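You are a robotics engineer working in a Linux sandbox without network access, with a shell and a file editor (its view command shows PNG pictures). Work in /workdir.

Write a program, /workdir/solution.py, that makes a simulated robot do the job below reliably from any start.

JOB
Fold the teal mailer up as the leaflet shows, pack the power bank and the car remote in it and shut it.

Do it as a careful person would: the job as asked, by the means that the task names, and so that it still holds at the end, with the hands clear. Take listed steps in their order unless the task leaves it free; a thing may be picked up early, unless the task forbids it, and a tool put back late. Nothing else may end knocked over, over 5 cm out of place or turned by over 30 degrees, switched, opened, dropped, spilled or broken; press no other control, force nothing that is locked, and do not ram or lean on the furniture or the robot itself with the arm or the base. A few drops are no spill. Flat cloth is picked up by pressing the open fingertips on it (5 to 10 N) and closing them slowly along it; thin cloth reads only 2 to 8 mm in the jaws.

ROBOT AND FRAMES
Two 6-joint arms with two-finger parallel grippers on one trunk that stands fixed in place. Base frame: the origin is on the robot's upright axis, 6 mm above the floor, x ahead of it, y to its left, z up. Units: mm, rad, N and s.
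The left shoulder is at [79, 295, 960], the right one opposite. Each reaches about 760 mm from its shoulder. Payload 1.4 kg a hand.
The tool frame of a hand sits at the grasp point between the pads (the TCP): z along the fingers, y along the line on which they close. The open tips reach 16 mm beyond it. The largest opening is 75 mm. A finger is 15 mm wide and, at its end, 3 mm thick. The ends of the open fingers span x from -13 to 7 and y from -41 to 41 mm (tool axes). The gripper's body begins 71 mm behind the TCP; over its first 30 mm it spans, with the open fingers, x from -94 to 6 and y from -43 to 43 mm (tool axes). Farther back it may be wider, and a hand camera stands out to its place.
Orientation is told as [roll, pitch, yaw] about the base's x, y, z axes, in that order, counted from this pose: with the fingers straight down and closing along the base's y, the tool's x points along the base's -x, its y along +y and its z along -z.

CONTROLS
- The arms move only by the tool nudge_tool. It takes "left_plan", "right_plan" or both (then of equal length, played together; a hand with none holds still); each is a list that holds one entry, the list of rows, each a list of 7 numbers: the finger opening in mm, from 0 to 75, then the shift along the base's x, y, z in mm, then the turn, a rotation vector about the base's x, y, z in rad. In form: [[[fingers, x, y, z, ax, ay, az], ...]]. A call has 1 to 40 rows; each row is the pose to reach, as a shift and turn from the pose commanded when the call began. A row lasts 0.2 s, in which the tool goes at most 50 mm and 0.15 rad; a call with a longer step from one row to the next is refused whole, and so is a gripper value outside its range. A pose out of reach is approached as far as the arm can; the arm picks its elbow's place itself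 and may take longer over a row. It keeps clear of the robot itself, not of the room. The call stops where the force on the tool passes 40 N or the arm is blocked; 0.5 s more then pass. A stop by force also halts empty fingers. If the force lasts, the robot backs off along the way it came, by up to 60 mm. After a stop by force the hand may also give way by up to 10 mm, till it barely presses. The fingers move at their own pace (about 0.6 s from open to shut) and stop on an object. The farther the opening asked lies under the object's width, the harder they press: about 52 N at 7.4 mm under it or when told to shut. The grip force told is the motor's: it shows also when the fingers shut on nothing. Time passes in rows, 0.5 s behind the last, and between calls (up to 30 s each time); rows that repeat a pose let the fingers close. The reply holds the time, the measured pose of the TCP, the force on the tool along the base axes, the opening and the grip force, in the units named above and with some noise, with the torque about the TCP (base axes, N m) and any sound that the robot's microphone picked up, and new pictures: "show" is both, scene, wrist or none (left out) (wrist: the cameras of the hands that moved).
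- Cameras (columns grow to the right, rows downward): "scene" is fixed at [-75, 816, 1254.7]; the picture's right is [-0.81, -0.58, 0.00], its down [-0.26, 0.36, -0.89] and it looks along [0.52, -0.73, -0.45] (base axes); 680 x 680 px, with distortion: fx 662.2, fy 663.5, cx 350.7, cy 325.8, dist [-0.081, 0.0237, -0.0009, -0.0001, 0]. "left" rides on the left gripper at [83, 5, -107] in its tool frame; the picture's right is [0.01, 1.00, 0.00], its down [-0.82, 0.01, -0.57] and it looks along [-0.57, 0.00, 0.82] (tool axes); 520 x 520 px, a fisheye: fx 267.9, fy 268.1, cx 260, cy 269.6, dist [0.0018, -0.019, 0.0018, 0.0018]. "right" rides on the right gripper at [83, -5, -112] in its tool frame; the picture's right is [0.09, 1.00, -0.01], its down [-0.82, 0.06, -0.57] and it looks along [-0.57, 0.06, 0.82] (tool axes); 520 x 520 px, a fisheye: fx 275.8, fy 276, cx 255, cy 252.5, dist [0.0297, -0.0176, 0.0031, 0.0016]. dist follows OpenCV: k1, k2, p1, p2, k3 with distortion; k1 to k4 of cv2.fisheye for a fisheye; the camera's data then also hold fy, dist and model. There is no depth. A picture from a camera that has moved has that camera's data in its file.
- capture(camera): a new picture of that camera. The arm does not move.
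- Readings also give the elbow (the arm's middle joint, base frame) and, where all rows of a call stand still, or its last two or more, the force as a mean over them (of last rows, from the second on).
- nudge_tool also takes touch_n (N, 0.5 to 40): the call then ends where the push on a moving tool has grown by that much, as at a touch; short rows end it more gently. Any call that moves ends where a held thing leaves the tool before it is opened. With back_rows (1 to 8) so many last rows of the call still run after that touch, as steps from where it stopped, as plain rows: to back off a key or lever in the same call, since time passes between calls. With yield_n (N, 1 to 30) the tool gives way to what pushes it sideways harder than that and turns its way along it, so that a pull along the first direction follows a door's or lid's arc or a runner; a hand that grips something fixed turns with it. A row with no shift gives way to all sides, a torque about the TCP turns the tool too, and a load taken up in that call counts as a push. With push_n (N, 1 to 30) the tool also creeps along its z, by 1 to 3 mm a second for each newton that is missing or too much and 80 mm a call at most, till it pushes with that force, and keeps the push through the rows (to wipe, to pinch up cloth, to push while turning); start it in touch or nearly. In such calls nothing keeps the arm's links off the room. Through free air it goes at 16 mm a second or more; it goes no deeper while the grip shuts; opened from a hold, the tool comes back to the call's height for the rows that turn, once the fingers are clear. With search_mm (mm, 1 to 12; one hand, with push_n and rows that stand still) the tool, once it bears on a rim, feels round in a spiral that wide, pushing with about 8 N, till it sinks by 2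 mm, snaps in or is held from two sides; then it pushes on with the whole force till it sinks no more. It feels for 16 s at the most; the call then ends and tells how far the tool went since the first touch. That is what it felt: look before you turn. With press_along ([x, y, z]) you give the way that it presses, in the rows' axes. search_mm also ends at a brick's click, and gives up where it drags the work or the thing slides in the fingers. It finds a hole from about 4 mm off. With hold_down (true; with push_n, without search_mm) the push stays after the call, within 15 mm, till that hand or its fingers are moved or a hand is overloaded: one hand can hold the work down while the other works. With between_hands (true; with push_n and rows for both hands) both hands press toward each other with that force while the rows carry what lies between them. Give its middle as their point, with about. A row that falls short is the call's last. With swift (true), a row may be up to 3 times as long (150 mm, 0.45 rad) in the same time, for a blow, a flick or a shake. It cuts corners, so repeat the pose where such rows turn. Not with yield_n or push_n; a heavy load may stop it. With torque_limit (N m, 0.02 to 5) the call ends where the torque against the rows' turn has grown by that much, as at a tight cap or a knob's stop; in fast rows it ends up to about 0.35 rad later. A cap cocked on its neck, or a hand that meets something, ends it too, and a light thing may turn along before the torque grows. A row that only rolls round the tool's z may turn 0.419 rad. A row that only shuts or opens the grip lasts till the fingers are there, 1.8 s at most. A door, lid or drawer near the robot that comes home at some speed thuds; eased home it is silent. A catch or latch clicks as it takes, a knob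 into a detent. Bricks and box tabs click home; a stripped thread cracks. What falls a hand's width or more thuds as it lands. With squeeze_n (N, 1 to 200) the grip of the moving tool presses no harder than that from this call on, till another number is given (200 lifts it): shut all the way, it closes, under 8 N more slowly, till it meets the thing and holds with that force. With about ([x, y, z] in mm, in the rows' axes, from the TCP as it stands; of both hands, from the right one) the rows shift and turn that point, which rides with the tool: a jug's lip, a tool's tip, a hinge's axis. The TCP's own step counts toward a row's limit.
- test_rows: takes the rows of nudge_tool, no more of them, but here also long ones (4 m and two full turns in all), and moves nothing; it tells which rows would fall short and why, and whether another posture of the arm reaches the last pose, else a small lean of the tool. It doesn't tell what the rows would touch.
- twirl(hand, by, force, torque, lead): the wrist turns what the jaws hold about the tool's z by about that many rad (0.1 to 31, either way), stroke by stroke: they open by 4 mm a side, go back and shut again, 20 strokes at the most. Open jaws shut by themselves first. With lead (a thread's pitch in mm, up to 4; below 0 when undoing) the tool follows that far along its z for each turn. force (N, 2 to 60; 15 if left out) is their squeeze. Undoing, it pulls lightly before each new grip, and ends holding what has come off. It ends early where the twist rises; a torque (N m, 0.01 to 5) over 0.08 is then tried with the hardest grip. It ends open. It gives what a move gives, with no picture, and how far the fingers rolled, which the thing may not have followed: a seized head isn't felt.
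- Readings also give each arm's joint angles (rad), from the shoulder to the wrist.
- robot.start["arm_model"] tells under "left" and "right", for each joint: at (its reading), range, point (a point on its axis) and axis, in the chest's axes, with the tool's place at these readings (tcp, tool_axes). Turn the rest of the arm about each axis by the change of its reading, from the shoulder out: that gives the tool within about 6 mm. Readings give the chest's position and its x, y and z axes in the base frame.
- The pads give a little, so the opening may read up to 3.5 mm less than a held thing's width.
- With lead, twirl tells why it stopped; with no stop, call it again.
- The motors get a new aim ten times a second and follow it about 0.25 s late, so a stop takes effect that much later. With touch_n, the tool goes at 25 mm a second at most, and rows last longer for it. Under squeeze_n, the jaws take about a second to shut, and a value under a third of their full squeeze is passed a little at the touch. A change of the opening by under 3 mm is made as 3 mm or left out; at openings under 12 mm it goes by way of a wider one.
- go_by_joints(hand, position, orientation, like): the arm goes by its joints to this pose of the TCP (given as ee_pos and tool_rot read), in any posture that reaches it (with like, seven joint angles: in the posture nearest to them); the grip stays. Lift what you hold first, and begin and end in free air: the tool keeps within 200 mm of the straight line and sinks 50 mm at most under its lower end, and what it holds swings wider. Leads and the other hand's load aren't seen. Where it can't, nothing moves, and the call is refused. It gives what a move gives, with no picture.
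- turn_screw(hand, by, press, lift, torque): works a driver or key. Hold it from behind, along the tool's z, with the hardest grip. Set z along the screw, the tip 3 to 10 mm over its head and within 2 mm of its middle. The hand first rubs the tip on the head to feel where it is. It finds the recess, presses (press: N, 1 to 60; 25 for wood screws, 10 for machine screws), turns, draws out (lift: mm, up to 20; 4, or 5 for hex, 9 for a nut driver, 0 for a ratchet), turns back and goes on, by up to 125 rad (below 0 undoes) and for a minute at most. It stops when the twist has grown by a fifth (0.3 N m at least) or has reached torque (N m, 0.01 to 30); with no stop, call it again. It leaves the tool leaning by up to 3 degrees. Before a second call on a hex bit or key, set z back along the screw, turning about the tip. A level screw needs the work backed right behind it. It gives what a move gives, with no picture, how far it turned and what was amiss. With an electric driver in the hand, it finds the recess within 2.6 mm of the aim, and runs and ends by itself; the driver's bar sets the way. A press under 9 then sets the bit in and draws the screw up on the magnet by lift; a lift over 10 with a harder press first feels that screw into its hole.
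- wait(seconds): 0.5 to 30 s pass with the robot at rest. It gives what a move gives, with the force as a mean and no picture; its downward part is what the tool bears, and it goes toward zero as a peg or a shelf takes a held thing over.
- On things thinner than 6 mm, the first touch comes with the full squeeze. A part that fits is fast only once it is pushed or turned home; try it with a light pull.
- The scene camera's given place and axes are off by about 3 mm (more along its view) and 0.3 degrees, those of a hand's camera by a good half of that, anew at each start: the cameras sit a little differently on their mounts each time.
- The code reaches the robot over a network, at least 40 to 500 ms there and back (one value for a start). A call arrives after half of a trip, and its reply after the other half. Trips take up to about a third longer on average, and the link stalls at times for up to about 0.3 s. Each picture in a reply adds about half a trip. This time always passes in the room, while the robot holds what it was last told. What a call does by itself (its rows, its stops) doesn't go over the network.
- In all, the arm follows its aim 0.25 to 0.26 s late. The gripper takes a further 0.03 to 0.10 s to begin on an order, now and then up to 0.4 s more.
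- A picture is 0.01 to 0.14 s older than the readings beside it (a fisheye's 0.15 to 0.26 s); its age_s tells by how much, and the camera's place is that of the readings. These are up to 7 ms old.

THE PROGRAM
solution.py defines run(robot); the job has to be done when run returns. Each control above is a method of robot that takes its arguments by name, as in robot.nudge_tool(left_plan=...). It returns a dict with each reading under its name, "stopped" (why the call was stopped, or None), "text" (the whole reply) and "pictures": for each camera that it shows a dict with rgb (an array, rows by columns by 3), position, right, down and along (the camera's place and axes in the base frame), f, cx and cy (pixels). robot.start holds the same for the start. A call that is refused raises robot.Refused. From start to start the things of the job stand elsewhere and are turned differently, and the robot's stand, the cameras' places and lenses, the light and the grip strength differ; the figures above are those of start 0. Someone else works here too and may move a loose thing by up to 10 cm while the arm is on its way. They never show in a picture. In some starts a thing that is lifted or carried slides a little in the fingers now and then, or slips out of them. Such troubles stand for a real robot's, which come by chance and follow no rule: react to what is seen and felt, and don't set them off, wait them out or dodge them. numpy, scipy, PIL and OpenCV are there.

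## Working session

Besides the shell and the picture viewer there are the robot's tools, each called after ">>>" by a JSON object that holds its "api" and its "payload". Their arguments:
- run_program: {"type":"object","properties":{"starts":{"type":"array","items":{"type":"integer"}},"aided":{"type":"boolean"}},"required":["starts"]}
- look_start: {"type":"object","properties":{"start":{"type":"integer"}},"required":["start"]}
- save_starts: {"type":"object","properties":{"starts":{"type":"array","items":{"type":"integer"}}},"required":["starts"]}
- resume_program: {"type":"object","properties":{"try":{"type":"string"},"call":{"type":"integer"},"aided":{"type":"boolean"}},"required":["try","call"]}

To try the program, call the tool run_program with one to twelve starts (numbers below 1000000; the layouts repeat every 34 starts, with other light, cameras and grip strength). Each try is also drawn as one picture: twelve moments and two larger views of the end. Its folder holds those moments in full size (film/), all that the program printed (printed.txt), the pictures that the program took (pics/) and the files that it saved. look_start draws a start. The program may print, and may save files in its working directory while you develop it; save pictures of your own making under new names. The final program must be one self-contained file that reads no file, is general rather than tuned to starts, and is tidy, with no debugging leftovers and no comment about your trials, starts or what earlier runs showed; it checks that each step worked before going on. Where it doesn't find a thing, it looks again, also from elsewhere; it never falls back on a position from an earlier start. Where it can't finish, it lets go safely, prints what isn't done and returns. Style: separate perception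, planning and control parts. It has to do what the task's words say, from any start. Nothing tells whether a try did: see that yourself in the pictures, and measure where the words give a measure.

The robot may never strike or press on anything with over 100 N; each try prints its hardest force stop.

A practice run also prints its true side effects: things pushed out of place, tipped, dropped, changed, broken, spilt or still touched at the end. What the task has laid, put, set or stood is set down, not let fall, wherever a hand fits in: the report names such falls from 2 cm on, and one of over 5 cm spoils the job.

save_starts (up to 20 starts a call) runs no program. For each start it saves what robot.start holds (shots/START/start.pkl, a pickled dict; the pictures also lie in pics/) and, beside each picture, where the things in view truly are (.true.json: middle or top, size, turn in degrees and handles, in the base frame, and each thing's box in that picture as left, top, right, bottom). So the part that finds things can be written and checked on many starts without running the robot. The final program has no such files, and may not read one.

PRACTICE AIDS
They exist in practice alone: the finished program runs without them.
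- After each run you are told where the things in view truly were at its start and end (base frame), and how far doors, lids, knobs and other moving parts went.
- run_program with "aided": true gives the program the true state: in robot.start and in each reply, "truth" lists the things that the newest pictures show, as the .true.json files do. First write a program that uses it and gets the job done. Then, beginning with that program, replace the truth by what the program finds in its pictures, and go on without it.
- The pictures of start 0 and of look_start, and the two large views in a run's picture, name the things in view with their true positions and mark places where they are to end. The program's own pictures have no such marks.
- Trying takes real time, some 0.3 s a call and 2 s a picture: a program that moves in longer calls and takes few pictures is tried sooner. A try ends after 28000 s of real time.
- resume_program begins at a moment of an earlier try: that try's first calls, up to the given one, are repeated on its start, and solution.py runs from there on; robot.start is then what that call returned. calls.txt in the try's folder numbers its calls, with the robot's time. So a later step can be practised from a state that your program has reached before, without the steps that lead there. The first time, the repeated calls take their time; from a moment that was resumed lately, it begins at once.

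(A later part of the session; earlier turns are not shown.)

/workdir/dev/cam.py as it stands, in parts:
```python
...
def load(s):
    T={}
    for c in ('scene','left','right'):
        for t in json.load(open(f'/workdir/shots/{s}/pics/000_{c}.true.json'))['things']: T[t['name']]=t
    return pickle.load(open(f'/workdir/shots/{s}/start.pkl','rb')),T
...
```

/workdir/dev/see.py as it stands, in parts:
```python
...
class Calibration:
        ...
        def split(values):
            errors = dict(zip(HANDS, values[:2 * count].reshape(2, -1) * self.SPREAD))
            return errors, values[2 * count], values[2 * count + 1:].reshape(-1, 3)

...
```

>>> {"api": "run_program", "payload": {"starts": [465635,188323,165736,297303,75980,373130,339142,914057,675330,656420,419762,683792]}}

```text
start 465635: the program ran to its end; ended at 757 s after 394 calls; force stops 0; side effects: none; picture: runs/101_start465635/film.png
truly, at the start (base frame, mm): teal mailer middle [406.0, 21.0, 742.0], turned -59.0 degrees; power bank middle [459.0, -326.0, 748.0], turned -155.0 degrees; teal mailer inside top [409.0, 23.0, 743.0], turned -59.0 degrees; car remote middle [280.0, 311.0, 748.0], turned 70.0 degrees; teal mailer left inner wall middle [311.0, 176.0, 742.0], turned to 0.0 degrees (shut 90.0, open 0.0); teal mailer left wall top middle [328.0, 149.0, 742.0], turned to 0.0 degrees (shut 90.0, open 0.0); teal mailer left outer wall middle [345.0, 121.0, 742.0], turned to -0.0 degrees (shut 90.0, open 0.0); teal mailer left back ear middle [418.0, 155.0, 742.0], turned to 0.0 degrees (shut 90.0, open 0.0); teal mailer left front ear middle [281.0, 71.0, 742.0], turned to -0.0 degrees (shut 90.0, open 0.0); teal mailer right front ear middle [393.0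, -113.0, 742.0], turned to -0.0 degrees (shut 90.0, open 0.0); teal mailer front wall middle [336.0, -21.0, 742.0], turned to 0.0 degrees (shut 90.0, open 0.0); teal mailer left lid wing middle [493.0, 189.0, 742.0], turned to 0.0 degrees (shut 90.0, open 0.0); teal mailer back wall middle [476.0, 63.0, 742.0], turned to -0.0 degrees (shut 90.0, open 0.0); teal mailer right outer wall middle [467.0, -80.0, 742.0], turned to -0.0 degrees (shut 90.0, open 0.0); teal mailer right wall top middle [484.0, -107.0, 742.0], turned to 0.0 degrees (shut 90.0, open 0.0); teal mailer right inner wall middle [500.0, -134.0, 742.0], turned to 0.0 degrees (shut 90.0, open 0.0)
truly, at the end (base frame, mm): teal mailer middle [422.0, 18.0, 742.0], turned -91.0 degrees; teal mailer left wall top middle [423.0, 104.0, 800.0], turned to 80.2 degrees (shut 90.0, open 0.0); teal mailer left outer wall middle [423.0, 107.0, 771.0], turned to 89.6 degrees (shut 90.0, open 0.0); teal mailer left inner wall middle [423.0, 100.0, 772.0], turned to 99.0 degrees (shut 90.0, open 0.0); teal mailer right wall top middle [420.0, -67.0, 800.0], turned to 79.9 degrees (shut 90.0, open 0.0); teal mailer right outer wall middle [420.0, -70.0, 771.0], turned to 89.6 degrees (shut 90.0, open 0.0); teal mailer right inner wall middle [420.0, -63.0, 772.0], turned to 99.2 degrees (shut 90.0, open 0.0); teal mailer right lid wing middle [421.0, -57.0, 776.0], turned to 94.0 degrees (shut 90.0, open 0.0); teal mailer front wall middle [369.0, 19.0, 770.0], turned to 89.1 degrees (shut 90.0, open 0.0); teal mailer lid middle [422.0, 18.0, 797.0], turned to 91.3 degrees (shut 90.0, open 0.0); teal mailer back wall middle [474.0, 17.0, 771.0], turned to 91.3 degrees (shut 90.0, open 0.0)
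truly, parts that move: teal mailer left inner wall turns from 90 (shut) to 0 (open) degrees: 0 at the start, 0 to 111.9 on the way, 99 at the end; teal mailer left wall top turns from 90 (shut) to 0 (open) degrees: 0 at the start, 0 to 99.3 on the way, 80.2 at the end; teal mailer left outer wall turns from 90 (shut) to 0 (open) degrees: -0 at the start, -0 to 90.6 on the way, 89.6 at the end; teal mailer left back ear turns from 90 (shut) to 0 (open) degrees: 0 at the start, -43.4 to 163.1 on the way, 89.5 at the end; teal mailer left front ear turns from 90 (shut) to 0 (open) degrees: -0 at the start, -67.9 to 164.7 on the way, 89.5 at the end; teal mailer right front ear turns from 90 (shut) to 0 (open) degrees: -0 at the start, -67.9 to 164.4 on the way, 89.5 at the end; teal mailer front wall turns from 90 (shut) to 0 (open) degrees: 0 at the start, 0 to 159.4 on the way, 89.1 at the end; teal mailer left lid wing turns from 90 (shut) to 0 (open) degrees: 0 at the start, -12.7 to 158.1 on the way, 92.6 at the end
The mailer is folded, packed and shut.

start 188323: the program ran to its end; ended at 791 s after 414 calls; force stops 0; side effects: none; picture: runs/101_start188323/film.png
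truly, at the start (base frame, mm): teal mailer middle [395.0, 73.0, 750.0], turned -41.0 degrees; power bank middle [298.0, 537.0, 757.0], turned 26.0 degrees; teal mailer inside top [398.0, 76.0, 752.0], turned -41.0 degrees; car remote middle [407.0, -184.0, 757.0], turned 139.0 degrees; teal mailer front wall middle [342.0, 12.0, 750.0], turned to 0.0 degrees (shut 90.0, open 0.0); teal mailer left front ear middle [261.0, 83.0, 750.0], turned to -0.0 degrees (shut 90.0, open 0.0); teal mailer right front ear middle [425.0, -58.0, 750.0], turned to -0.0 degrees (shut 90.0, open 0.0); teal mailer left outer wall middle [306.0, 150.0, 750.0], turned to -0.0 degrees (shut 90.0, open 0.0); teal mailer left wall top middle [282.0, 171.0, 750.0], turned to 0.0 degrees (shut 90.0, open 0.0); teal mailer right outer wall middle [484.0, -3.0, 750.0], turned to -0.0 degrees (shut 90.0, open 0.0); teal mailer left inner wall middle [258.0, 192.0, 750.0], turned to 0.0 degrees (shut 90.0, open 0.0); teal mailer right wall top middle [509.0, -25.0, 750.0], turned to 0.0 degrees (shut 90.0, open 0.0); teal mailer back wall middle [449.0, 135.0, 750.0], turned to -0.0 degrees (shut 90.0, open 0.0); teal mailer left back ear middle [366.0, 204.0, 750.0], turned to 0.0 degrees (shut 90.0, open 0.0); teal mailer right inner wall middle [533.0, -45.0, 750.0], turned to 0.0 degrees (shut 90.0, open 0.0); teal mailer right back ear middle [529.0, 63.0, 750.0], turned to 0.0 degrees (shut 90.0, open 0.0)
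truly, at the end (base frame, mm): teal mailer middle [431.0, 20.0, 750.0], turned -87.0 degrees; teal mailer left wall top middle [426.0, 105.0, 809.0], turned to 80.2 degrees (shut 90.0, open 0.0); teal mailer left outer wall middle [426.0, 108.0, 780.0], turned to 89.6 degrees (shut 90.0, open 0.0); teal mailer left inner wall middle [426.0, 101.0, 781.0], turned to 99.0 degrees (shut 90.0, open 0.0); teal mailer right wall top middle [436.0, -65.0, 809.0], turned to 80.1 degrees (shut 90.0, open 0.0); teal mailer right outer wall middle [436.0, -69.0, 780.0], turned to 89.6 degrees (shut 90.0, open 0.0); teal mailer right inner wall middle [436.0, -61.0, 781.0], turned to 99.1 degrees (shut 90.0, open 0.0); teal mailer lid middle [431.0, 20.0, 806.0], turned to 91.3 degrees (shut 90.0, open 0.0); teal mailer front wall middle [378.0, 17.0, 779.0], turned to 89.1 degrees (shut 90.0, open 0.0)
truly, parts that move: teal mailer front wall turns from 90 (shut) to 0 (open) degrees: 0 at the start, 0 to 157.6 on the way, 89.1 at the end; teal mailer left front ear turns from 90 (shut) to 0 (open) degrees: -0 at the start, -66.2 to 162.3 on the way, 89.5 at the end; teal mailer right front ear turns from 90 (shut) to 0 (open) degrees: -0 at the start, -66.2 to 165.1 on the way, 89.5 at the end; teal mailer left outer wall turns from 90 (shut) to 0 (open) degrees: -0 at the start, -0 to 90.6 on the way, 89.6 at the end; teal mailer left wall top turns from 90 (shut) to 0 (open) degrees: 0 at the start, 0 to 98.5 on the way, 80.2 at the end; teal mailer right outer wall turns from 90 (shut) to 0 (open) degrees: -0 at the start, -0 to 90.8 on the way, 89.6 at the end; teal mailer left inner wall turns from 90 (shut) to 0 (open) degrees: 0 at the start, 0 to 107.7 on the way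, 99 at the end; teal mailer right wall top turns from 90 (shut) to 0 (open) degrees: 0 at the start, 0 to 98.9 on the way, 80.1 at the end
The mailer is folded, packed and shut.

start 165736: the program ran to its end; ended at 842 s after 423 calls; force stops 0; side effects: none; picture: runs/101_start165736/film.png
truly, at the start (base frame, mm): teal mailer middle [365.0, 151.0, 735.0], turned -105.0 degrees; power bank middle [423.0, -146.0, 742.0], turned -139.0 degrees; teal mailer inside top [369.0, 150.0, 737.0], turned -105.0 degrees; car remote middle [358.0, 444.0, 742.0], turned -146.0 degrees; teal mailer right inner wall middle [317.0, -25.0, 735.0], turned to 0.0 degrees (shut 90.0, open 0.0); teal mailer right wall top middle [326.0, 6.0, 735.0], turned to 0.0 degrees (shut 90.0, open 0.0); teal mailer right outer wall middle [334.0, 37.0, 735.0], turned to -0.0 degrees (shut 90.0, open 0.0); teal mailer right front ear middle [259.0, 68.0, 735.0], turned to -0.0 degrees (shut 90.0, open 0.0); teal mailer right back ear middle [414.0, 26.0, 735.0], turned to 0.0 degrees (shut 90.0, open 0.0); teal mailer front wall middle [286.0, 172.0, 735.0], turned to 0.0 degrees (shut 90.0, open 0.0); teal mailer left front ear middle [316.0, 276.0, 735.0], turned to -0.0 degrees (shut 90.0, open 0.0); teal mailer right lid wing middle [495.0, 14.0, 735.0], turned to 0.0 degrees (shut 90.0, open 0.0); teal mailer back wall middle [444.0, 129.0, 735.0], turned to -0.0 degrees (shut 90.0, open 0.0); teal mailer left wall top middle [404.0, 295.0, 735.0], turned to 0.0 degrees (shut 90.0, open 0.0); teal mailer left outer wall middle [395.0, 264.0, 735.0], turned to -0.0 degrees (shut 90.0, open 0.0); teal mailer left inner wall middle [412.0, 326.0, 735.0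], turned to 0.0 degrees (shut 90.0, open 0.0)
truly, at the end (base frame, mm): teal mailer middle [420.0, -6.0, 735.0], turned -96.0 degrees; teal mailer right wall top middle [411.0, -91.0, 794.0], turned to 80.3 degrees (shut 90.0, open 0.0); teal mailer right outer wall middle [411.0, -94.0, 765.0], turned to 89.6 degrees (shut 90.0, open 0.0); teal mailer right inner wall middle [411.0, -87.0, 766.0], turned to 98.8 degrees (shut 90.0, open 0.0); teal mailer left wall top middle [429.0, 79.0, 794.0], turned to 79.7 degrees (shut 90.0, open 0.0); teal mailer left outer wall middle [429.0, 82.0, 765.0], turned to 89.6 degrees (shut 90.0, open 0.0); teal mailer left inner wall middle [429.0, 75.0, 766.0], turned to 99.4 degrees (shut 90.0, open 0.0); teal mailer lid middle [420.0, -6.0, 791.0], turned to 91.3 degrees (shut 90.0, open 0.0); teal mailer front wall middle [367.0, 0.0, 764.0], turned to 89.1 degrees (shut 90.0, open 0.0); teal mailer back wall middle [472.0, -12.0, 764.0], turned to 91.3 degrees (shut 90.0, open 0.0)
truly, parts that move: teal mailer right inner wall turns from 90 (shut) to 0 (open) degrees: 0 at the start, 0 to 111.1 on the way, 98.8 at the end; teal mailer right wall top turns from 90 (shut) to 0 (open) degrees: 0 at the start, 0 to 98.2 on the way, 80.3 at the end; teal mailer right outer wall turns from 90 (shut) to 0 (open) degrees: -0 at the start, -0 to 90.6 on the way, 89.6 at the end; teal mailer right front ear turns from 90 (shut) to 0 (open) degrees: -0 at the start, -63.3 to 166.4 on the way, 89.5 at the end; teal mailer right back ear turns from 90 (shut) to 0 (open) degrees: 0 at the start, -47.7 to 161.9 on the way, 89.5 at the end; teal mailer front wall turns from 90 (shut) to 0 (open) degrees: 0 at the start, 0 to 158.1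 on the way, 89.1 at the end; teal mailer left front ear turns from 90 (shut) to 0 (open) degrees: -0 at the start, -63.3 to 165.8 on the way, 89.5 at the end; teal mailer right lid wing turns from 90 (shut) to 0 (open) degrees: 0 at the start, -14 to 172 on the way, 92.7 at the end
The mailer is folded, packed and shut.

start 297303: the program ran to its end; ended at 830 s after 385 calls; force stops 0; side effects: none; picture: runs/101_start297303/film.png
truly, at the start (base frame, mm): teal mailer middle [289.0, -32.0, 747.0], turned -98.0 degrees; power bank middle [430.0, 204.0, 754.0], turned 85.0 degrees; teal mailer inside top [293.0, -33.0, 749.0], turned -98.0 degrees; car remote middle [296.0, -423.0, 754.0], turned -146.0 degrees; teal mailer right outer wall middle [272.0, -148.0, 747.0], turned to -0.0 degrees (shut 90.0, open 0.0); teal mailer right wall top middle [268.0, -180.0, 747.0], turned to 0.0 degrees (shut 90.0, open 0.0); teal mailer right inner wall middle [263.0, -212.0, 747.0], turned to 0.0 degrees (shut 90.0, open 0.0); teal mailer right back ear middle [353.0, -150.0, 747.0], turned to 0.0 degrees (shut 90.0, open 0.0); teal mailer right front ear middle [195.0, -127.0, 747.0], turned to -0.0 degrees (shut 90.0, open 0.0); teal mailer back wall middle [370.0, -44.0, 747.0], turned to -0.0 degrees (shut 90.0, open 0.0); teal mailer right lid wing middle [435.0, -153.0, 747.0], turned to 0.0 degrees (shut 90.0, open 0.0); teal mailer front wall middle [209.0, -20.0, 747.0], turned to -0.0 degrees (shut 90.0, open 0.0); teal mailer lid middle [449.0, -55.0, 747.0], turned to -0.0 degrees (shut 90.0, open 0.0); teal mailer left back ear middle [384.0, 63.0, 747.0], turned to 0.0 degrees (shut 90.0, open 0.0); teal mailer left outer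 wall middle [306.0, 84.0, 747.0], turned to -0.0 degrees (shut 90.0, open 0.0); teal mailer tuck flap middle [525.0, -67.0, 747.0], turned to -0.0 degrees (shut 90.0, open 0.0)
truly, at the end (base frame, mm): teal mailer middle [423.0, 10.0, 747.0], turned -90.0 degrees; teal mailer left wall top middle [423.0, 96.0, 806.0], turned to 80.9 degrees (shut 90.0, open 0.0); teal mailer left outer wall middle [423.0, 99.0, 777.0], turned to 89.6 degrees (shut 90.0, open 0.0); teal mailer right wall top middle [422.0, -75.0, 806.0], turned to 79.2 degrees (shut 90.0, open 0.0); teal mailer left inner wall middle [423.0, 92.0, 778.0], turned to 98.3 degrees (shut 90.0, open 0.0); teal mailer right outer wall middle [422.0, -78.0, 777.0], turned to 89.6 degrees (shut 90.0, open 0.0); teal mailer right inner wall middle [422.0, -71.0, 778.0], turned to 100.0 degrees (shut 90.0, open 0.0); teal mailer front wall middle [370.0, 11.0, 776.0], turned to 89.1 degrees (shut 90.0, open 0.0); teal mailer lid middle [423.0, 10.0, 803.0], turned to 91.3 degrees (shut 90.0, open 0.0)
truly, parts that move: teal mailer right outer wall turns from 90 (shut) to 0 (open) degrees: -0 at the start, -0 to 90.6 on the way, 89.6 at the end; teal mailer right wall top turns from 90 (shut) to 0 (open) degrees: 0 at the start, 0 to 98.4 on the way, 79.2 at the end; teal mailer right inner wall turns from 90 (shut) to 0 (open) degrees: 0 at the start, 0 to 111.2 on the way, 100 at the end; teal mailer right back ear turns from 90 (shut) to 0 (open) degrees: 0 at the start, -44.6 to 157.8 on the way, 89.5 at the end; teal mailer right front ear turns from 90 (shut) to 0 (open) degrees: -0 at the start, -68.4 to 165.9 on the way, 89.5 at the end; teal mailer back wall turns from 90 (shut) to 0 (open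) degrees: -0 at the start, -0 to 152.4 on the way, 91.3 at the end; teal mailer right lid wing turns from 90 (shut) to 0 (open) degrees: 0 at the start, -13.7 to 172 on the way, 92.8 at the end; teal mailer front wall turns from 90 (shut) to 0 (open) degrees: -0 at the start, -0 to 159.7 on the way, 89.1 at the end
The mailer is folded, packed and shut.

start 75980: the program ran to its end; ended at 818 s after 394 calls; force stops 0; side effects: none; picture: runs/101_start75980/film.png
truly, at the start (base frame, mm): teal mailer middle [358.0, -118.0, 735.0], turned 114.0 degrees; power bank middle [349.0, -383.0, 741.0], turned 38.0 degrees; teal mailer inside top [354.0, -120.0, 736.0], turned 114.0 degrees; car remote middle [441.0, 245.0, 742.0], turned -68.0 degrees; teal mailer right inner wall middle [284.0, 48.0, 735.0], turned to 0.0 degrees (shut 90.0, open 0.0); teal mailer left back ear middle [328.0, -249.0, 735.0], turned to 0.0 degrees (shut 90.0, open 0.0); teal mailer right wall top middle [297.0, 19.0, 735.0], turned to 0.0 degrees (shut 90.0, open 0.0); teal mailer left lid wing middle [250.0, -274.0, 735.0], turned to 0.0 degrees (shut 90.0, open 0.0); teal mailer right outer wall middle [310.0, -11.0, 735.0], turned to -0.0 degrees (shut 90.0, open 0.0); teal mailer back wall middle [283.0, -151.0, 735.0], turned to -0.0 degrees (shut 90.0, open 0.0); teal mailer left outer wall middle [405.0, -226.0, 735.0], turned to -0.0 degrees (shut 90.0, open 0.0); teal mailer right back ear middle [241.0, -52.0, 735.0], turned to 0.0 degrees (shut 90.0, open 0.0); teal mailer left wall top middle [418.0, -255.0, 735.0], turned to 0.0 degrees (shut 90.0, open 0.0); teal mailer lid middle [210.0, -184.0, 735.0], turned to -0.0 degrees (shut 90.0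, open 0.0); teal mailer right front ear middle [387.0, 13.0, 735.0], turned to -0.0 degrees (shut 90.0, open 0.0); teal mailer left inner wall middle [431.0, -284.0, 735.0], turned to 0.0 degrees (shut 90.0, open 0.0)
truly, at the end (base frame, mm): teal mailer middle [415.0, 3.0, 735.0], turned -97.0 degrees; teal mailer right wall top middle [404.0, -81.0, 793.0], turned to 80.5 degrees (shut 90.0, open 0.0); teal mailer left wall top middle [425.0, 88.0, 793.0], turned to 80.5 degrees (shut 90.0, open 0.0); teal mailer right outer wall middle [404.0, -85.0, 764.0], turned to 89.6 degrees (shut 90.0, open 0.0); teal mailer right inner wall middle [405.0, -78.0, 765.0], turned to 98.7 degrees (shut 90.0, open 0.0); teal mailer left outer wall middle [425.0, 91.0, 764.0], turned to 89.6 degrees (shut 90.0, open 0.0); teal mailer left inner wall middle [424.0, 84.0, 765.0], turned to 98.7 degrees (shut 90.0, open 0.0); teal mailer left lid wing middle [424.0, 79.0, 769.0], turned to 91.3 degrees (shut 90.0, open 0.0); teal mailer front wall middle [362.0, 9.0, 763.0], turned to 89.1 degrees (shut 90.0, open 0.0); teal mailer tuck flap middle [365.0, 9.0, 762.0], turned to 88.3 degrees (shut 90.0, open 0.0); teal mailer lid middle [415.0, 3.0, 790.0], turned to 91.3 degrees (shut 90.0, open 0.0); teal mailer back wall middle [466.0, -3.0, 764.0], turned to 91.3 degrees (shut 90.0, open 0.0)
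truly, parts that move: teal mailer right inner wall turns from 90 (shut) to 0 (open) degrees: 0 at the start, 0 to 105.4 on the way, 98.7 at the end; teal mailer left back ear turns from 90 (shut) to 0 (open) degrees: 0 at the start, -49.4 to 169.8 on the way, 89.5 at the end; teal mailer right wall top turns from 90 (shut) to 0 (open) degrees: 0 at the start, 0 to 98.5 on the way, 80.5 at the end; teal mailer left lid wing turns from 90 (shut) to 0 (open) degrees: 0 at the start, -13.1 to 155.8 on the way, 91.3 at the end; teal mailer right outer wall turns from 90 (shut) to 0 (open) degrees: -0 at the start, -0 to 90.5 on the way, 89.6 at the end; teal mailer back wall turns from 90 (shut) to 0 (open) degrees: -0 at the start, -0 to 153.6 on the way, 91.3 at the end; teal mailer left outer wall turns from 90 (shut) to 0 (open) degrees: -0 at the start, -0 to 90.7 on the way, 89.6 at the end; teal mailer right back ear turns from 90 (shut) to 0 (open) degrees: 0 at the start, -49.4 to 155.3 on the way, 89.5 at the end
The mailer is folded, packed and shut.

start 373130: the program ran to its end; ended at 894 s after 407 calls; force stops 0; side effects: none; picture: runs/101_start373130/film.png
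truly, at the start (base frame, mm): teal mailer middle [444.0, 14.0, 745.0], turned -102.0 degrees; power bank middle [296.0, -270.0, 751.0], turned -100.0 degrees; teal mailer inside top [448.0, 13.0, 746.0], turned -102.0 degrees; car remote middle [466.0, 353.0, 752.0], turned 82.0 degrees; teal mailer left front ear middle [388.0, 136.0, 745.0], turned to -0.0 degrees (shut 90.0, open 0.0); teal mailer front wall middle [365.0, 30.0, 745.0], turned to 0.0 degrees (shut 90.0, open 0.0); teal mailer right front ear middle [344.0, -76.0, 745.0], turned to -0.0 degrees (shut 90.0, open 0.0); teal mailer right inner wall middle [408.0, -164.0, 745.0], turned to 0.0 degrees (shut 90.0, open 0.0); teal mailer right wall top middle [414.0, -133.0, 745.0], turned to 0.0 degrees (shut 90.0, open 0.0); teal mailer right outer wall middle [421.0, -101.0, 745.0], turned to -0.0 degrees (shut 90.0, open 0.0); teal mailer left outer wall middle [468.0, 129.0, 745.0], turned to -0.0 degrees (shut 90.0, open 0.0); teal mailer left wall top middle [475.0, 161.0, 745.0], turned to 0.0 degrees (shut 90.0, open 0.0); teal mailer left inner wall middle [481.0, 192.0, 745.0], turned to 0.0 degrees (shut 90.0, open 0.0); teal mailer right back ear middle [501.0, -108.0, 745.0], turned to 0.0 degrees (shut 90.0, open 0.0); teal mailer left back ear middle [545.0, 103.0, 745.0], turned to 0.0 degrees (shut 90.0, open 0.0); teal mailer back wall middle [524.0, -3.0, 745.0], turned to -0.0 degrees (shut 90.0, open 0.0)
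truly, at the end (base frame, mm): teal mailer middle [406.0, 6.0, 745.0], turned -97.0 degrees; teal mailer right wall top middle [396.0, -78.0, 803.0], turned to 78.9 degrees (shut 90.0, open 0.0); teal mailer left wall top middle [416.0, 91.0, 803.0], turned to 80.2 degrees (shut 90.0, open 0.0); teal mailer right outer wall middle [395.0, -81.0, 774.0], turned to 89.6 degrees (shut 90.0, open 0.0); teal mailer right inner wall middle [396.0, -74.0, 776.0], turned to 100.2 degrees (shut 90.0, open 0.0); teal mailer left outer wall middle [416.0, 94.0, 774.0], turned to 89.6 degrees (shut 90.0, open 0.0); teal mailer left inner wall middle [416.0, 87.0, 775.0], turned to 99.0 degrees (shut 90.0, open 0.0); teal mailer front wall middle [353.0, 13.0, 773.0], turned to 89.1 degrees (shut 90.0, open 0.0); teal mailer lid middle [406.0, 6.0, 800.0], turned to 91.3 degrees (shut 90.0, open 0.0)
truly, parts that move: teal mailer left front ear turns from 90 (shut) to 0 (open) degrees: -0 at the start, -61.3 to 161.1 on the way, 89.5 at the end; teal mailer front wall turns from 90 (shut) to 0 (open) degrees: 0 at the start, 0 to 156.2 on the way, 89.1 at the end; teal mailer right front ear turns from 90 (shut) to 0 (open) degrees: -0 at the start, -61.3 to 161.1 on the way, 89.5 at the end; teal mailer right inner wall turns from 90 (shut) to 0 (open) degrees: 0 at the start, 0 to 111.3 on the way, 100.2 at the end; teal mailer right wall top turns from 90 (shut) to 0 (open) degrees: 0 at the start, 0 to 98.1 on the way, 78.9 at the end; teal mailer right outer wall turns from 90 (shut) to 0 (open) degrees: -0 at the start, -0 to 90.6 on the way, 89.6 at the end; teal mailer left outer wall turns from 90 (shut) to 0 (open) degrees: -0 at the start, -0 to 90.7 on the way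, 89.6 at the end; teal mailer left wall top turns from 90 (shut) to 0 (open) degrees: 0 at the start, 0 to 98.6 on the way, 80.2 at the end
The mailer is folded, packed and shut.

start 339142: the program ran to its end; ended at 841 s after 443 calls; force stops 0; side effects: none; picture: runs/101_start339142/film.png
truly, at the start (base frame, mm): teal mailer middle [490.0, 155.0, 751.0], turned 39.0 degrees; power bank middle [665.0, -206.0, 758.0], turned 52.0 degrees; teal mailer inside top [487.0, 158.0, 753.0], turned 39.0 degrees; car remote middle [368.0, 492.0, 757.0], turned 138.0 degrees; teal mailer left lid wing middle [312.0, 219.0, 751.0], turned to 0.0 degrees (shut 90.0, open 0.0); teal mailer lid middle [388.0, 280.0, 751.0], turned to -0.0 degrees (shut 90.0, open 0.0); teal mailer left back ear middle [356.0, 149.0, 751.0], turned to 0.0 degrees (shut 90.0, open 0.0); teal mailer tuck flap middle [341.0, 340.0, 751.0], turned to -0.0 degrees (shut 90.0, open 0.0); teal mailer back wall middle [439.0, 218.0, 751.0], turned to -0.0 degrees (shut 90.0, open 0.0); teal mailer left outer wall middle [399.0, 81.0, 751.0], turned to -0.0 degrees (shut 90.0, open 0.0); teal mailer right lid wing middle [465.0, 342.0, 751.0], turned to 0.0 degrees (shut 90.0, open 0.0); teal mailer left wall top middle [373.0, 61.0, 751.0], turned to 0.0 degrees (shut 90.0, open 0.0); teal mailer left inner wall middle [349.0, 41.0, 751.0], turned to 0.0 degrees (shut 90.0, open 0.0); teal mailer right back ear middle [524.0, 285.0, 751.0], turned to 0.0 degrees (shut 90.0, open 0.0); teal mailer left front ear middle [456.0, 25.0, 751.0], turned to -0.0 degrees (shut 90.0, open 0.0); teal mailer right outer wall middle [581.0, 229.0, 751.0], turned to -0.0 degrees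 (shut 90.0, open 0.0)
truly, at the end (base frame, mm): teal mailer middle [423.0, 17.0, 751.0], turned -94.0 degrees; teal mailer left wall top middle [428.0, 102.0, 810.0], turned to 82.9 degrees (shut 90.0, open 0.0); teal mailer left outer wall middle [428.0, 106.0, 781.0], turned to 89.6 degrees (shut 90.0, open 0.0); teal mailer left inner wall middle [428.0, 99.0, 782.0], turned to 96.3 degrees (shut 90.0, open 0.0); teal mailer right wall top middle [417.0, -68.0, 810.0], turned to 78.8 degrees (shut 90.0, open 0.0); teal mailer right outer wall middle [417.0, -71.0, 781.0], turned to 89.6 degrees (shut 90.0, open 0.0); teal mailer right inner wall middle [418.0, -64.0, 782.0], turned to 100.4 degrees (shut 90.0, open 0.0); teal mailer front wall middle [370.0, 21.0, 780.0], turned to 89.1 degrees (shut 90.0, open 0.0); teal mailer tuck flap middle [373.0, 21.0, 779.0], turned to 88.3 degrees (shut 90.0, open 0.0); teal mailer lid middle [423.0, 17.0, 807.0], turned to 91.3 degrees (shut 90.0, open 0.0)
truly, parts that move: teal mailer left lid wing turns from 90 (shut) to 0 (open) degrees: 0 at the start, -13.4 to 160.9 on the way, 94.3 at the end; teal mailer lid turns from 90 (shut) to 0 (open) degrees: -0 at the start, -14.3 to 91.3 on the way, 91.3 at the end; teal mailer left back ear turns from 90 (shut) to 0 (open) degrees: 0 at the start, -44 to 161.5 on the way, 89.5 at the end; teal mailer tuck flap turns from 90 (shut) to 0 (open) degrees: -0 at the start, -0 to 134.8 on the way, 88.3 at the end; teal mailer back wall turns from 90 (shut) to 0 (open) degrees: -0 at the start, -0 to 152.2 on the way, 91.3 at the end; teal mailer left outer wall turns from 90 (shut) to 0 (open) degrees: -0 at the start, -0 to 90.6 on the way, 89.6 at the end; teal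 mailer right lid wing turns from 90 (shut) to 0 (open) degrees: 0 at the start, -13.4 to 172 on the way, 93 at the end; teal mailer left wall top turns from 90 (shut) to 0 (open) degrees: 0 at the start, 0 to 98.7 on the way, 82.9 at the end
The mailer is folded, packed and shut.

start 914057: the program ran to its end; ended at 872 s after 420 calls; force stops 0; side effects: none; picture: runs/101_start914057/film.png
truly, at the start (base frame, mm): teal mailer middle [518.0, -56.0, 743.0], turned 158.0 degrees; power bank middle [343.0, -346.0, 750.0], turned -149.0 degrees; teal mailer inside top [517.0, -60.0, 745.0], turned 158.0 degrees; car remote middle [591.0, 182.0, 750.0], turned -10.0 degrees; teal mailer tuck flap middle [431.0, -277.0, 743.0], turned to -0.0 degrees (shut 90.0, open 0.0)
truly, at the end (base frame, mm): teal mailer middle [425.0, -13.0, 743.0], turned -99.0 degrees; teal mailer right wall top middle [412.0, -97.0, 802.0], turned to 80.7 degrees (shut 90.0, open 0.0); teal mailer right outer wall middle [411.0, -100.0, 773.0], turned to 89.6 degrees (shut 90.0, open 0.0); teal mailer right inner wall middle [412.0, -93.0, 774.0], turned to 98.5 degrees (shut 90.0, open 0.0); teal mailer left wall top middle [438.0, 71.0, 802.0], turned to 80.3 degrees (shut 90.0, open 0.0); teal mailer left outer wall middle [439.0, 75.0, 773.0], turned to 89.6 degrees (shut 90.0, open 0.0); teal mailer left inner wall middle [437.0, 68.0, 774.0], turned to 98.9 degrees (shut 90.0, open 0.0); teal mailer lid middle [425.0, -13.0, 799.0], turned to 91.3 degrees (shut 90.0, open 0.0); teal mailer front wall middle [373.0, -5.0, 772.0], turned to 89.1 degrees (shut 90.0, open 0.0); teal mailer tuck flap middle [376.0, -5.0, 771.0], turned to 88.3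 degrees (shut 90.0, open 0.0)
truly, parts that move: teal mailer tuck flap turns from 90 (shut) to 0 (open) degrees: -0 at the start, -0 to 136.9 on the way, 88.3 at the end; teal mailer right lid wing turns from 90 (shut) to 0 (open) degrees: 0 at the start, -11 to 172 on the way, 91.6 at the end; teal mailer lid turns from 90 (shut) to 0 (open) degrees: -0 at the start, -15.8 to 91.3 on the way, 91.3 at the end; teal mailer left lid wing turns from 90 (shut) to 0 (open) degrees: 0 at the start, -11 to 152.7 on the way, 89.4 at the end; teal mailer right back ear turns from 90 (shut) to 0 (open) degrees: 0 at the start, -46.5 to 157.6 on the way, 89.5 at the end; teal mailer back wall turns from 90 (shut) to 0 (open) degrees: -0 at the start, -0 to 153 on the way, 91.3 at the end; teal mailer right front ear turns from 90 (shut) to 0 (open) degrees: -0 at the start, -59.4 to 160.8 on the way, 89.5 at the end; teal mailer left back ear turns from 90 (shut) to 0 (open) degrees: 0 at the start, -46.5 to 172 on the way, 89.5 at the end
The mailer is folded, packed and shut.

start 675330: the program ran to its end; ended at 925 s after 444 calls; force stops 0; side effects: none; picture: runs/101_start675330/film.png
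truly, at the start (base frame, mm): teal mailer middle [383.0, -29.0, 732.0], turned -91.0 degrees; power bank middle [547.0, -272.0, 738.0], turned 104.0 degrees; teal mailer inside top [387.0, -30.0, 734.0], turned -91.0 degrees; car remote middle [282.0, 168.0, 739.0], turned 119.0 degrees; teal mailer left front ear middle [304.0, 79.0, 732.0], turned to -0.0 degrees (shut 90.0, open 0.0); teal mailer left outer wall middle [384.0, 88.0, 732.0], turned to -0.0 degrees (shut 90.0, open 0.0); teal mailer left wall top middle [385.0, 120.0, 732.0], turned to 0.0 degrees (shut 90.0, open 0.0); teal mailer left inner wall middle [385.0, 152.0, 732.0], turned to 0.0 degrees (shut 90.0, open 0.0); teal mailer front wall middle [302.0, -29.0, 732.0], turned to 0.0 degrees (shut 90.0, open 0.0); teal mailer left back ear middle [464.0, 77.0, 732.0], turned to 0.0 degrees (shut 90.0, open 0.0); teal mailer back wall middle [465.0, -30.0, 732.0], turned to -0.0 degrees (shut 90.0, open 0.0); teal mailer right front ear middle [302.0, -136.0, 732.0], turned to -0.0 degrees (shut 90.0, open 0.0); teal mailer left lid wing middle [546.0, 67.0, 732.0], turned to 0.0 degrees (shut 90.0, open 0.0); teal mailer right outer wall middle [382.0, -147.0, 732.0], turned to -0.0 degrees (shut 90.0, open 0.0); teal mailer lid middle [545.0, -31.0, 732.0], turned to -0.0 degrees (shut 90.0, open 0.0); teal mailer right back ear middle [462.0, -138.0, 732.0], turned to 0.0 degrees (shut 90.0, open 0.0)
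truly, at the end (base frame, mm): teal mailer middle [392.0, 13.0, 732.0], turned -97.0 degrees; teal mailer left wall top middle [402.0, 98.0, 791.0], turned to 80.8 degrees (shut 90.0, open 0.0); teal mailer right wall top middle [383.0, -72.0, 791.0], turned to 80.7 degrees (shut 90.0, open 0.0); teal mailer left outer wall middle [402.0, 101.0, 761.0], turned to 89.6 degrees (shut 90.0, open 0.0); teal mailer right outer wall middle [382.0, -75.0, 761.0], turned to 89.6 degrees (shut 90.0, open 0.0); teal mailer left inner wall middle [402.0, 94.0, 763.0], turned to 98.4 degrees (shut 90.0, open 0.0); teal mailer right inner wall middle [383.0, -68.0, 763.0], turned to 98.5 degrees (shut 90.0, open 0.0); teal mailer right lid wing middle [385.0, -62.0, 767.0], turned to 92.9 degrees (shut 90.0, open 0.0); teal mailer front wall middle [340.0, 19.0, 761.0], turned to 89.1 degrees (shut 90.0, open 0.0); teal mailer lid middle [393.0, 13.0, 788.0], turned to 91.3 degrees (shut 90.0, open 0.0); teal mailer back wall middle [444.0, 7.0, 761.0], turned to 91.3 degrees (shut 90.0, open 0.0)
truly, parts that move: teal mailer left front ear turns from 90 (shut) to 0 (open) degrees: -0 at the start, -55.9 to 164.1 on the way, 89.5 at the end; teal mailer left outer wall turns from 90 (shut) to 0 (open) degrees: -0 at the start, -0 to 90.6 on the way, 89.6 at the end; teal mailer left wall top turns from 90 (shut) to 0 (open) degrees: 0 at the start, 0 to 98.6 on the way, 80.8 at the end; teal mailer left inner wall turns from 90 (shut) to 0 (open) degrees: 0 at the start, 0 to 104.2 on the way, 98.4 at the end; teal mailer front wall turns from 90 (shut) to 0 (open) degrees: 0 at the start, 0 to 154.5 on the way, 89.1 at the end; teal mailer left back ear turns from 90 (shut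) to 0 (open) degrees: 0 at the start, -46.7 to 164.9 on the way, 89.5 at the end; teal mailer back wall turns from 90 (shut) to 0 (open) degrees: -0 at the start, -0 to 152.8 on the way, 91.3 at the end; teal mailer right front ear turns from 90 (shut) to 0 (open) degrees: -0 at the start, -55.9 to 161 on the way, 89.5 at the end
The mailer is folded, packed and shut.

start 656420: the program ran to its end; ended at 806 s after 408 calls; force stops 0; side effects: none; picture: runs/101_start656420/film.png
truly, at the start (base frame, mm): teal mailer middle [490.0, 34.0, 748.0], turned 46.0 degrees; power bank middle [471.0, -195.0, 754.0], turned 57.0 degrees; teal mailer inside top [487.0, 37.0, 749.0], turned 46.0 degrees; car remote middle [646.0, 318.0, 755.0], turned -163.0 degrees; teal mailer tuck flap middle [319.0, 199.0, 748.0], turned to -0.0 degrees (shut 90.0, open 0.0); teal mailer right lid wing middle [442.0, 217.0, 748.0], turned to 0.0 degrees (shut 90.0, open 0.0); teal mailer left inner wall middle [364.0, -97.0, 748.0], turned to 0.0 degrees (shut 90.0, open 0.0); teal mailer lid middle [374.0, 146.0, 748.0], turned to -0.0 degrees (shut 90.0, open 0.0); teal mailer left wall top middle [386.0, -74.0, 748.0], turned to 0.0 degrees (shut 90.0, open 0.0)
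truly, at the end (base frame, mm): teal mailer middle [441.0, 21.0, 748.0], turned -92.0 degrees; teal mailer left wall top middle [444.0, 106.0, 806.0], turned to 81.3 degrees (shut 90.0, open 0.0); teal mailer left outer wall middle [444.0, 109.0, 777.0], turned to 89.6 degrees (shut 90.0, open 0.0); teal mailer left inner wall middle [444.0, 102.0, 778.0], turned to 97.9 degrees (shut 90.0, open 0.0); teal mailer right wall top middle [439.0, -65.0, 806.0], turned to 79.7 degrees (shut 90.0, open 0.0); teal mailer right outer wall middle [439.0, -68.0, 777.0], turned to 89.6 degrees (shut 90.0, open 0.0); teal mailer right inner wall middle [439.0, -61.0, 778.0], turned to 99.4 degrees (shut 90.0, open 0.0); teal mailer front wall middle [388.0, 22.0, 776.0], turned to 89.1 degrees (shut 90.0, open 0.0); teal mailer lid middle [442.0, 21.0, 803.0], turned to 91.3 degrees (shut 90.0, open 0.0)
truly, parts that move: teal mailer tuck flap turns from 90 (shut) to 0 (open) degrees: -0 at the start, -0 to 135.5 on the way, 88.3 at the end; teal mailer right lid wing turns from 90 (shut) to 0 (open) degrees: 0 at the start, -10.6 to 172 on the way, 92.6 at the end; teal mailer left inner wall turns from 90 (shut) to 0 (open) degrees: 0 at the start, 0 to 109 on the way, 97.9 at the end; teal mailer lid turns from 90 (shut) to 0 (open) degrees: -0 at the start, -15.1 to 91.3 on the way, 91.3 at the end; teal mailer left wall top turns from 90 (shut) to 0 (open) degrees: 0 at the start, 0 to 99.1 on the way, 81.3 at the end; teal mailer right back ear turns from 90 (shut) to 0 (open) degrees: 0 at the start, -47.6 to 169.5 on the way, 89.5 at the end; teal mailer left lid wing turns from 90 (shut) to 0 (open) degrees: 0 at the start, -10.6 to 157.8 on the way, 92.4 at the end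; teal mailer back wall turns from 90 (shut) to 0 (open) degrees: -0 at the start, -0 to 153.1 on the way, 91.3 at the end
The mailer is folded, packed and shut.

start 419762: the program ran to its end; ended at 839 s after 406 calls; force stops 0; side effects: none; picture: runs/101_start419762/film.png
truly, at the start (base frame, mm): teal mailer middle [319.0, -45.0, 746.0], turned -87.0 degrees; power bank middle [333.0, -458.0, 753.0], turned 61.0 degrees; teal mailer inside top [323.0, -44.0, 748.0], turned -87.0 degrees; car remote middle [396.0, 190.0, 753.0], turned -18.0 degrees; teal mailer left front ear middle [233.0, 59.0, 746.0], turned to -0.0 degrees (shut 90.0, open 0.0); teal mailer left outer wall middle [312.0, 73.0, 746.0], turned to -0.0 degrees (shut 90.0, open 0.0); teal mailer front wall middle [238.0, -49.0, 746.0], turned to 0.0 degrees (shut 90.0, open 0.0); teal mailer left wall top middle [311.0, 105.0, 746.0], turned to 0.0 degrees (shut 90.0, open 0.0); teal mailer left inner wall middle [309.0, 137.0, 746.0], turned to 0.0 degrees (shut 90.0, open 0.0); teal mailer left back ear middle [393.0, 67.0, 746.0], turned to 0.0 degrees (shut 90.0, open 0.0); teal mailer back wall middle [400.0, -40.0, 746.0], turned to -0.0 degrees (shut 90.0, open 0.0); teal mailer right front ear middle [245.0, -157.0, 746.0], turned to -0.0 degrees (shut 90.0, open 0.0); teal mailer right outer wall middle [325.0, -162.0, 746.0], turned to -0.0 degrees (shut 90.0, open 0.0); teal mailer left lid wing middle [475.0, 62.0, 746.0], turned to 0.0 degrees (shut 90.0, open 0.0); teal mailer lid middle [480.0, -36.0, 746.0], turned to -0.0 degrees (shut 90.0, open 0.0); teal mailer right back ear middle [405.0, -148.0, 746.0], turned to 0.0 degrees (shut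 90.0, open 0.0)
truly, at the end (base frame, mm): teal mailer middle [420.0, 39.0, 746.0], turned -101.0 degrees; teal mailer left wall top middle [437.0, 123.0, 805.0], turned to 80.5 degrees (shut 90.0, open 0.0); teal mailer left outer wall middle [437.0, 126.0, 775.0], turned to 89.6 degrees (shut 90.0, open 0.0); teal mailer left inner wall middle [436.0, 119.0, 777.0], turned to 98.7 degrees (shut 90.0, open 0.0); teal mailer right wall top middle [403.0, -44.0, 805.0], turned to 80.4 degrees (shut 90.0, open 0.0); teal mailer front wall middle [368.0, 50.0, 775.0], turned to 89.1 degrees (shut 90.0, open 0.0); teal mailer right outer wall middle [403.0, -47.0, 775.0], turned to 89.6 degrees (shut 90.0, open 0.0); teal mailer lid middle [420.0, 39.0, 802.0], turned to 91.3 degrees (shut 90.0, open 0.0); teal mailer right inner wall middle [404.0, -40.0, 777.0], turned to 98.8 degrees (shut 90.0, open 0.0); teal mailer back wall middle [471.0, 29.0, 775.0], turned to 91.3 degrees (shut 90.0, open 0.0); leaflet middle [703.0, -216.0, 877.0], turned -118.0 degrees
truly, parts that move: teal mailer left front ear turns from 90 (shut) to 0 (open) degrees: -0 at the start, -62 to 164.1 on the way, 89.5 at the end; teal mailer left outer wall turns from 90 (shut) to 0 (open) degrees: -0 at the start, -0 to 90.6 on the way, 89.6 at the end; teal mailer front wall turns from 90 (shut) to 0 (open) degrees: 0 at the start, 0 to 156.8 on the way, 89.1 at the end; teal mailer left wall top turns from 90 (shut) to 0 (open) degrees: 0 at the start, 0 to 98.6 on the way, 80.5 at the end; teal mailer left inner wall turns from 90 (shut) to 0 (open) degrees: 0 at the start, 0 to 111.8 on the way, 98.7 at the end; teal mailer left back ear turns from 90 (shut) to 0 (open) degrees: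 0 at the start, -47.5 to 162.6 on the way, 89.5 at the end; teal mailer back wall turns from 90 (shut) to 0 (open) degrees: -0 at the start, -0 to 153.2 on the way, 91.3 at the end; teal mailer right front ear turns from 90 (shut) to 0 (open) degrees: -0 at the start, -62 to 157.8 on the way, 89.5 at the end
The mailer is folded, packed and shut.

start 683792: the program ran to its end; ended at 817 s after 420 calls; force stops 0; side effects: none; picture: runs/101_start683792/film.png
truly, at the start (base frame, mm): teal mailer middle [469.0, 135.0, 741.0], turned -122.0 degrees; power bank middle [492.0, -294.0, 747.0], turned 32.0 degrees; teal mailer inside top [473.0, 133.0, 742.0], turned -122.0 degrees; car remote middle [536.0, 402.0, 748.0], turned 82.0 degrees; teal mailer left front ear middle [458.0, 269.0, 741.0], turned to -0.0 degrees (shut 90.0, open 0.0)
truly, at the end (base frame, mm): teal mailer middle [423.0, -4.0, 741.0], turned -97.0 degrees; teal mailer right wall top middle [413.0, -89.0, 799.0], turned to 80.6 degrees (shut 90.0, open 0.0); teal mailer right outer wall middle [413.0, -92.0, 770.0], turned to 89.6 degrees (shut 90.0, open 0.0); teal mailer right inner wall middle [413.0, -85.0, 771.0], turned to 98.6 degrees (shut 90.0, open 0.0); teal mailer left wall top middle [433.0, 80.0, 799.0], turned to 79.7 degrees (shut 90.0, open 0.0); teal mailer left outer wall middle [433.0, 84.0, 770.0], turned to 89.6 degrees (shut 90.0, open 0.0); teal mailer left inner wall middle [433.0, 77.0, 771.0], turned to 99.5 degrees (shut 90.0, open 0.0); teal mailer lid middle [423.0, -4.0, 796.0], turned to 91.3 degrees (shut 90.0, open 0.0); teal mailer front wall middle [370.0, 2.0, 769.0], turned to 89.1 degrees (shut 90.0, open 0.0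)
truly, parts that move: teal mailer left front ear turns from 90 (shut) to 0 (open) degrees: -0 at the start, -58 to 160 on the way, 89.5 at the end; teal mailer front wall turns from 90 (shut) to 0 (open) degrees: 0 at the start, 0 to 154.6 on the way, 89.1 at the end; teal mailer left outer wall turns from 90 (shut) to 0 (open) degrees: -0 at the start, -0 to 90.6 on the way, 89.6 at the end; teal mailer left wall top turns from 90 (shut) to 0 (open) degrees: 0 at the start, 0 to 99 on the way, 79.7 at the end; teal mailer left inner wall turns from 90 (shut) to 0 (open) degrees: 0 at the start, 0 to 111.3 on the way, 99.5 at the end; teal mailer right front ear turns from 90 (shut) to 0 (open) degrees: -0 at the start, -58 to 161.6 on the way, 89.5 at the end; teal mailer left back ear turns from 90 (shut) to 0 (open) degrees: 0 at the start, -46 to 171 on the way, 89.5 at the end; teal mailer right outer wall turns from 90 (shut) to 0 (open) degrees: -0 at the start, -0 to 90.6 on the way, 89.6 at the end
The mailer is folded, packed and shut.
```

```bash
cd /workdir; ls runs/101_start465635 runs/101_start465635/film; ls runs/101_start465635/pics | tail -70 | head -30; cat runs/101_start465635/pics/$(ls runs/101_start465635/pics | grep json | tail -1); for d in runs/101_*; do cat $d/printed.txt; done
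```

```text
runs/101_start465635:
calls.txt
film
film.png
pics
printed.txt
solution.py

runs/101_start465635/film:
00_0s.png
01_30s.png
02_66s.png
03_92s.png
04_131s.png
05_170s.png
06_253s.png
07_316s.png
08_442s.png
09_546s.png
10_710s.png
11_757s.png
222_left.json
222_left.png
228_left.json
228_left.png
235_left.json
235_left.png
241_left.json
241_left.png
264_left.json
264_left.png
269_right.json
269_right.png
270_left.json
270_left.png
281_right.json
281_right.png
286_right.json
286_right.png
294_right.json
294_right.png
317_right.json
317_right.png
321_right.json
321_right.png
322_left.json
322_left.png
325_left.json
325_left.png
328_left.json
328_left.png
{"position": [344.0, 293.8, 893.3], "right": [0.9633, 0.2621, 0.0582], "down": [-0.1365, 0.2918, 0.9467], "along": [0.2311, -0.9199, 0.3169], "f": 262.1, "cx": 273.7, "cy": 268.3, "fy": 262.3, "dist": [-0.0038, -0.0164, -0.0016, 0.0017], "model": "fisheye", "age_s": 0.172}The mailer is folded, packed and shut.
The mailer is folded, packed and shut.
The mailer is folded, packed and shut.
The mailer is folded, packed and shut.
The mailer is folded, packed and shut.
The mailer is folded, packed and shut.
The mailer is folded, packed and shut.
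The mailer is folded, packed and shut.
The mailer is folded, packed and shut.
The mailer is folded, packed and shut.
The mailer is folded, packed and shut.
The mailer is folded, packed and shut.
```

View /workdir/runs/101_start419762/film.png

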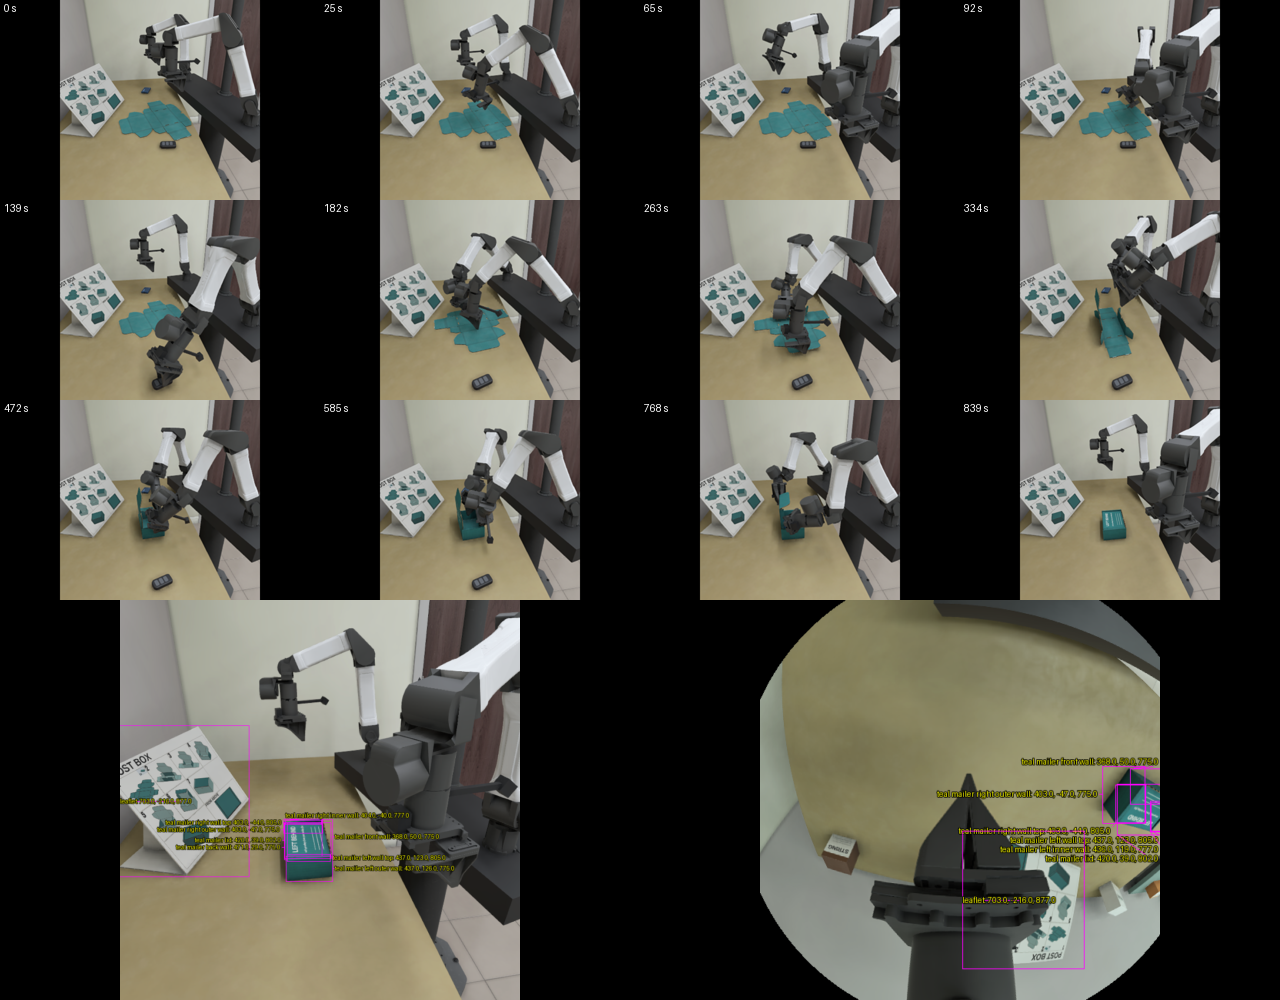

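```bash
cd /workdir && cat > dev/sheet.py <<'E'
import sys,glob,json,cv2,numpy as np,os
run=int(sys.argv[1]); A=[];B=[]
for d in sorted(glob.glob('runs/%03d_*'%run)):
    js=sorted(glob.glob(d+'/pics/*.json')); n=int(os.path.basename(js[-1])[:3])
    c=[j for j in js if 'right' in j and int(os.path.basename(j)[:3])>n-130 and (lambda m:m['along'][2]<-.8 and abs(m['position'][1])<190)(json.load(open(j)))]
    for L,j,box in ((A,c[-1],(90,430,90,430)),(B,js[-1],(90,350,130,390))):
        im=cv2.resize(cv2.imread(j[:-5]+'.png')[box[0]:box[1],box[2]:box[3]],(300,300)); cv2.putText(im,d.split('start')[1]+' '+os.path.basename(j)[:3],(4,16),0,.5,(0,255,255),1); L.append(im)
for L,f in ((A,'in'),(B,'shut')):
    while len(L)%4: L.append(L[0]*0)
    cv2.imwrite('dev/sheet_%s.png'%f,np.vstack([np.hstack(L[i:i+4]) for i in range(0,len(L),4)]))
E
python3 dev/sheet.py 101; head -3 runs/101_start465635/calls.txt | cut -c1-200; grep -il "left the tool" runs/101_*/calls.txt
```

```text
1 2.6 s nudge_tool
2 5.0 s nudge_tool
3 5.0 s captureTraceback (most recent call last):
  File "/workdir/dev/sheet.py", line 6, in <module>
    for L,j,box in ((A,c[-1],(90,430,90,430)),(B,js[-1],(90,350,130,390))):
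                       ~^^^^
IndexError: list index out of range
```

View /workdir/dev/sheet_in.png

```text
The path /workdir/dev/sheet_in.png does not exist. Please provide a valid path.
```

View /workdir/dev/sheet_shut.png

```text
The path /workdir/dev/sheet_shut.png does not exist. Please provide a valid path.
```

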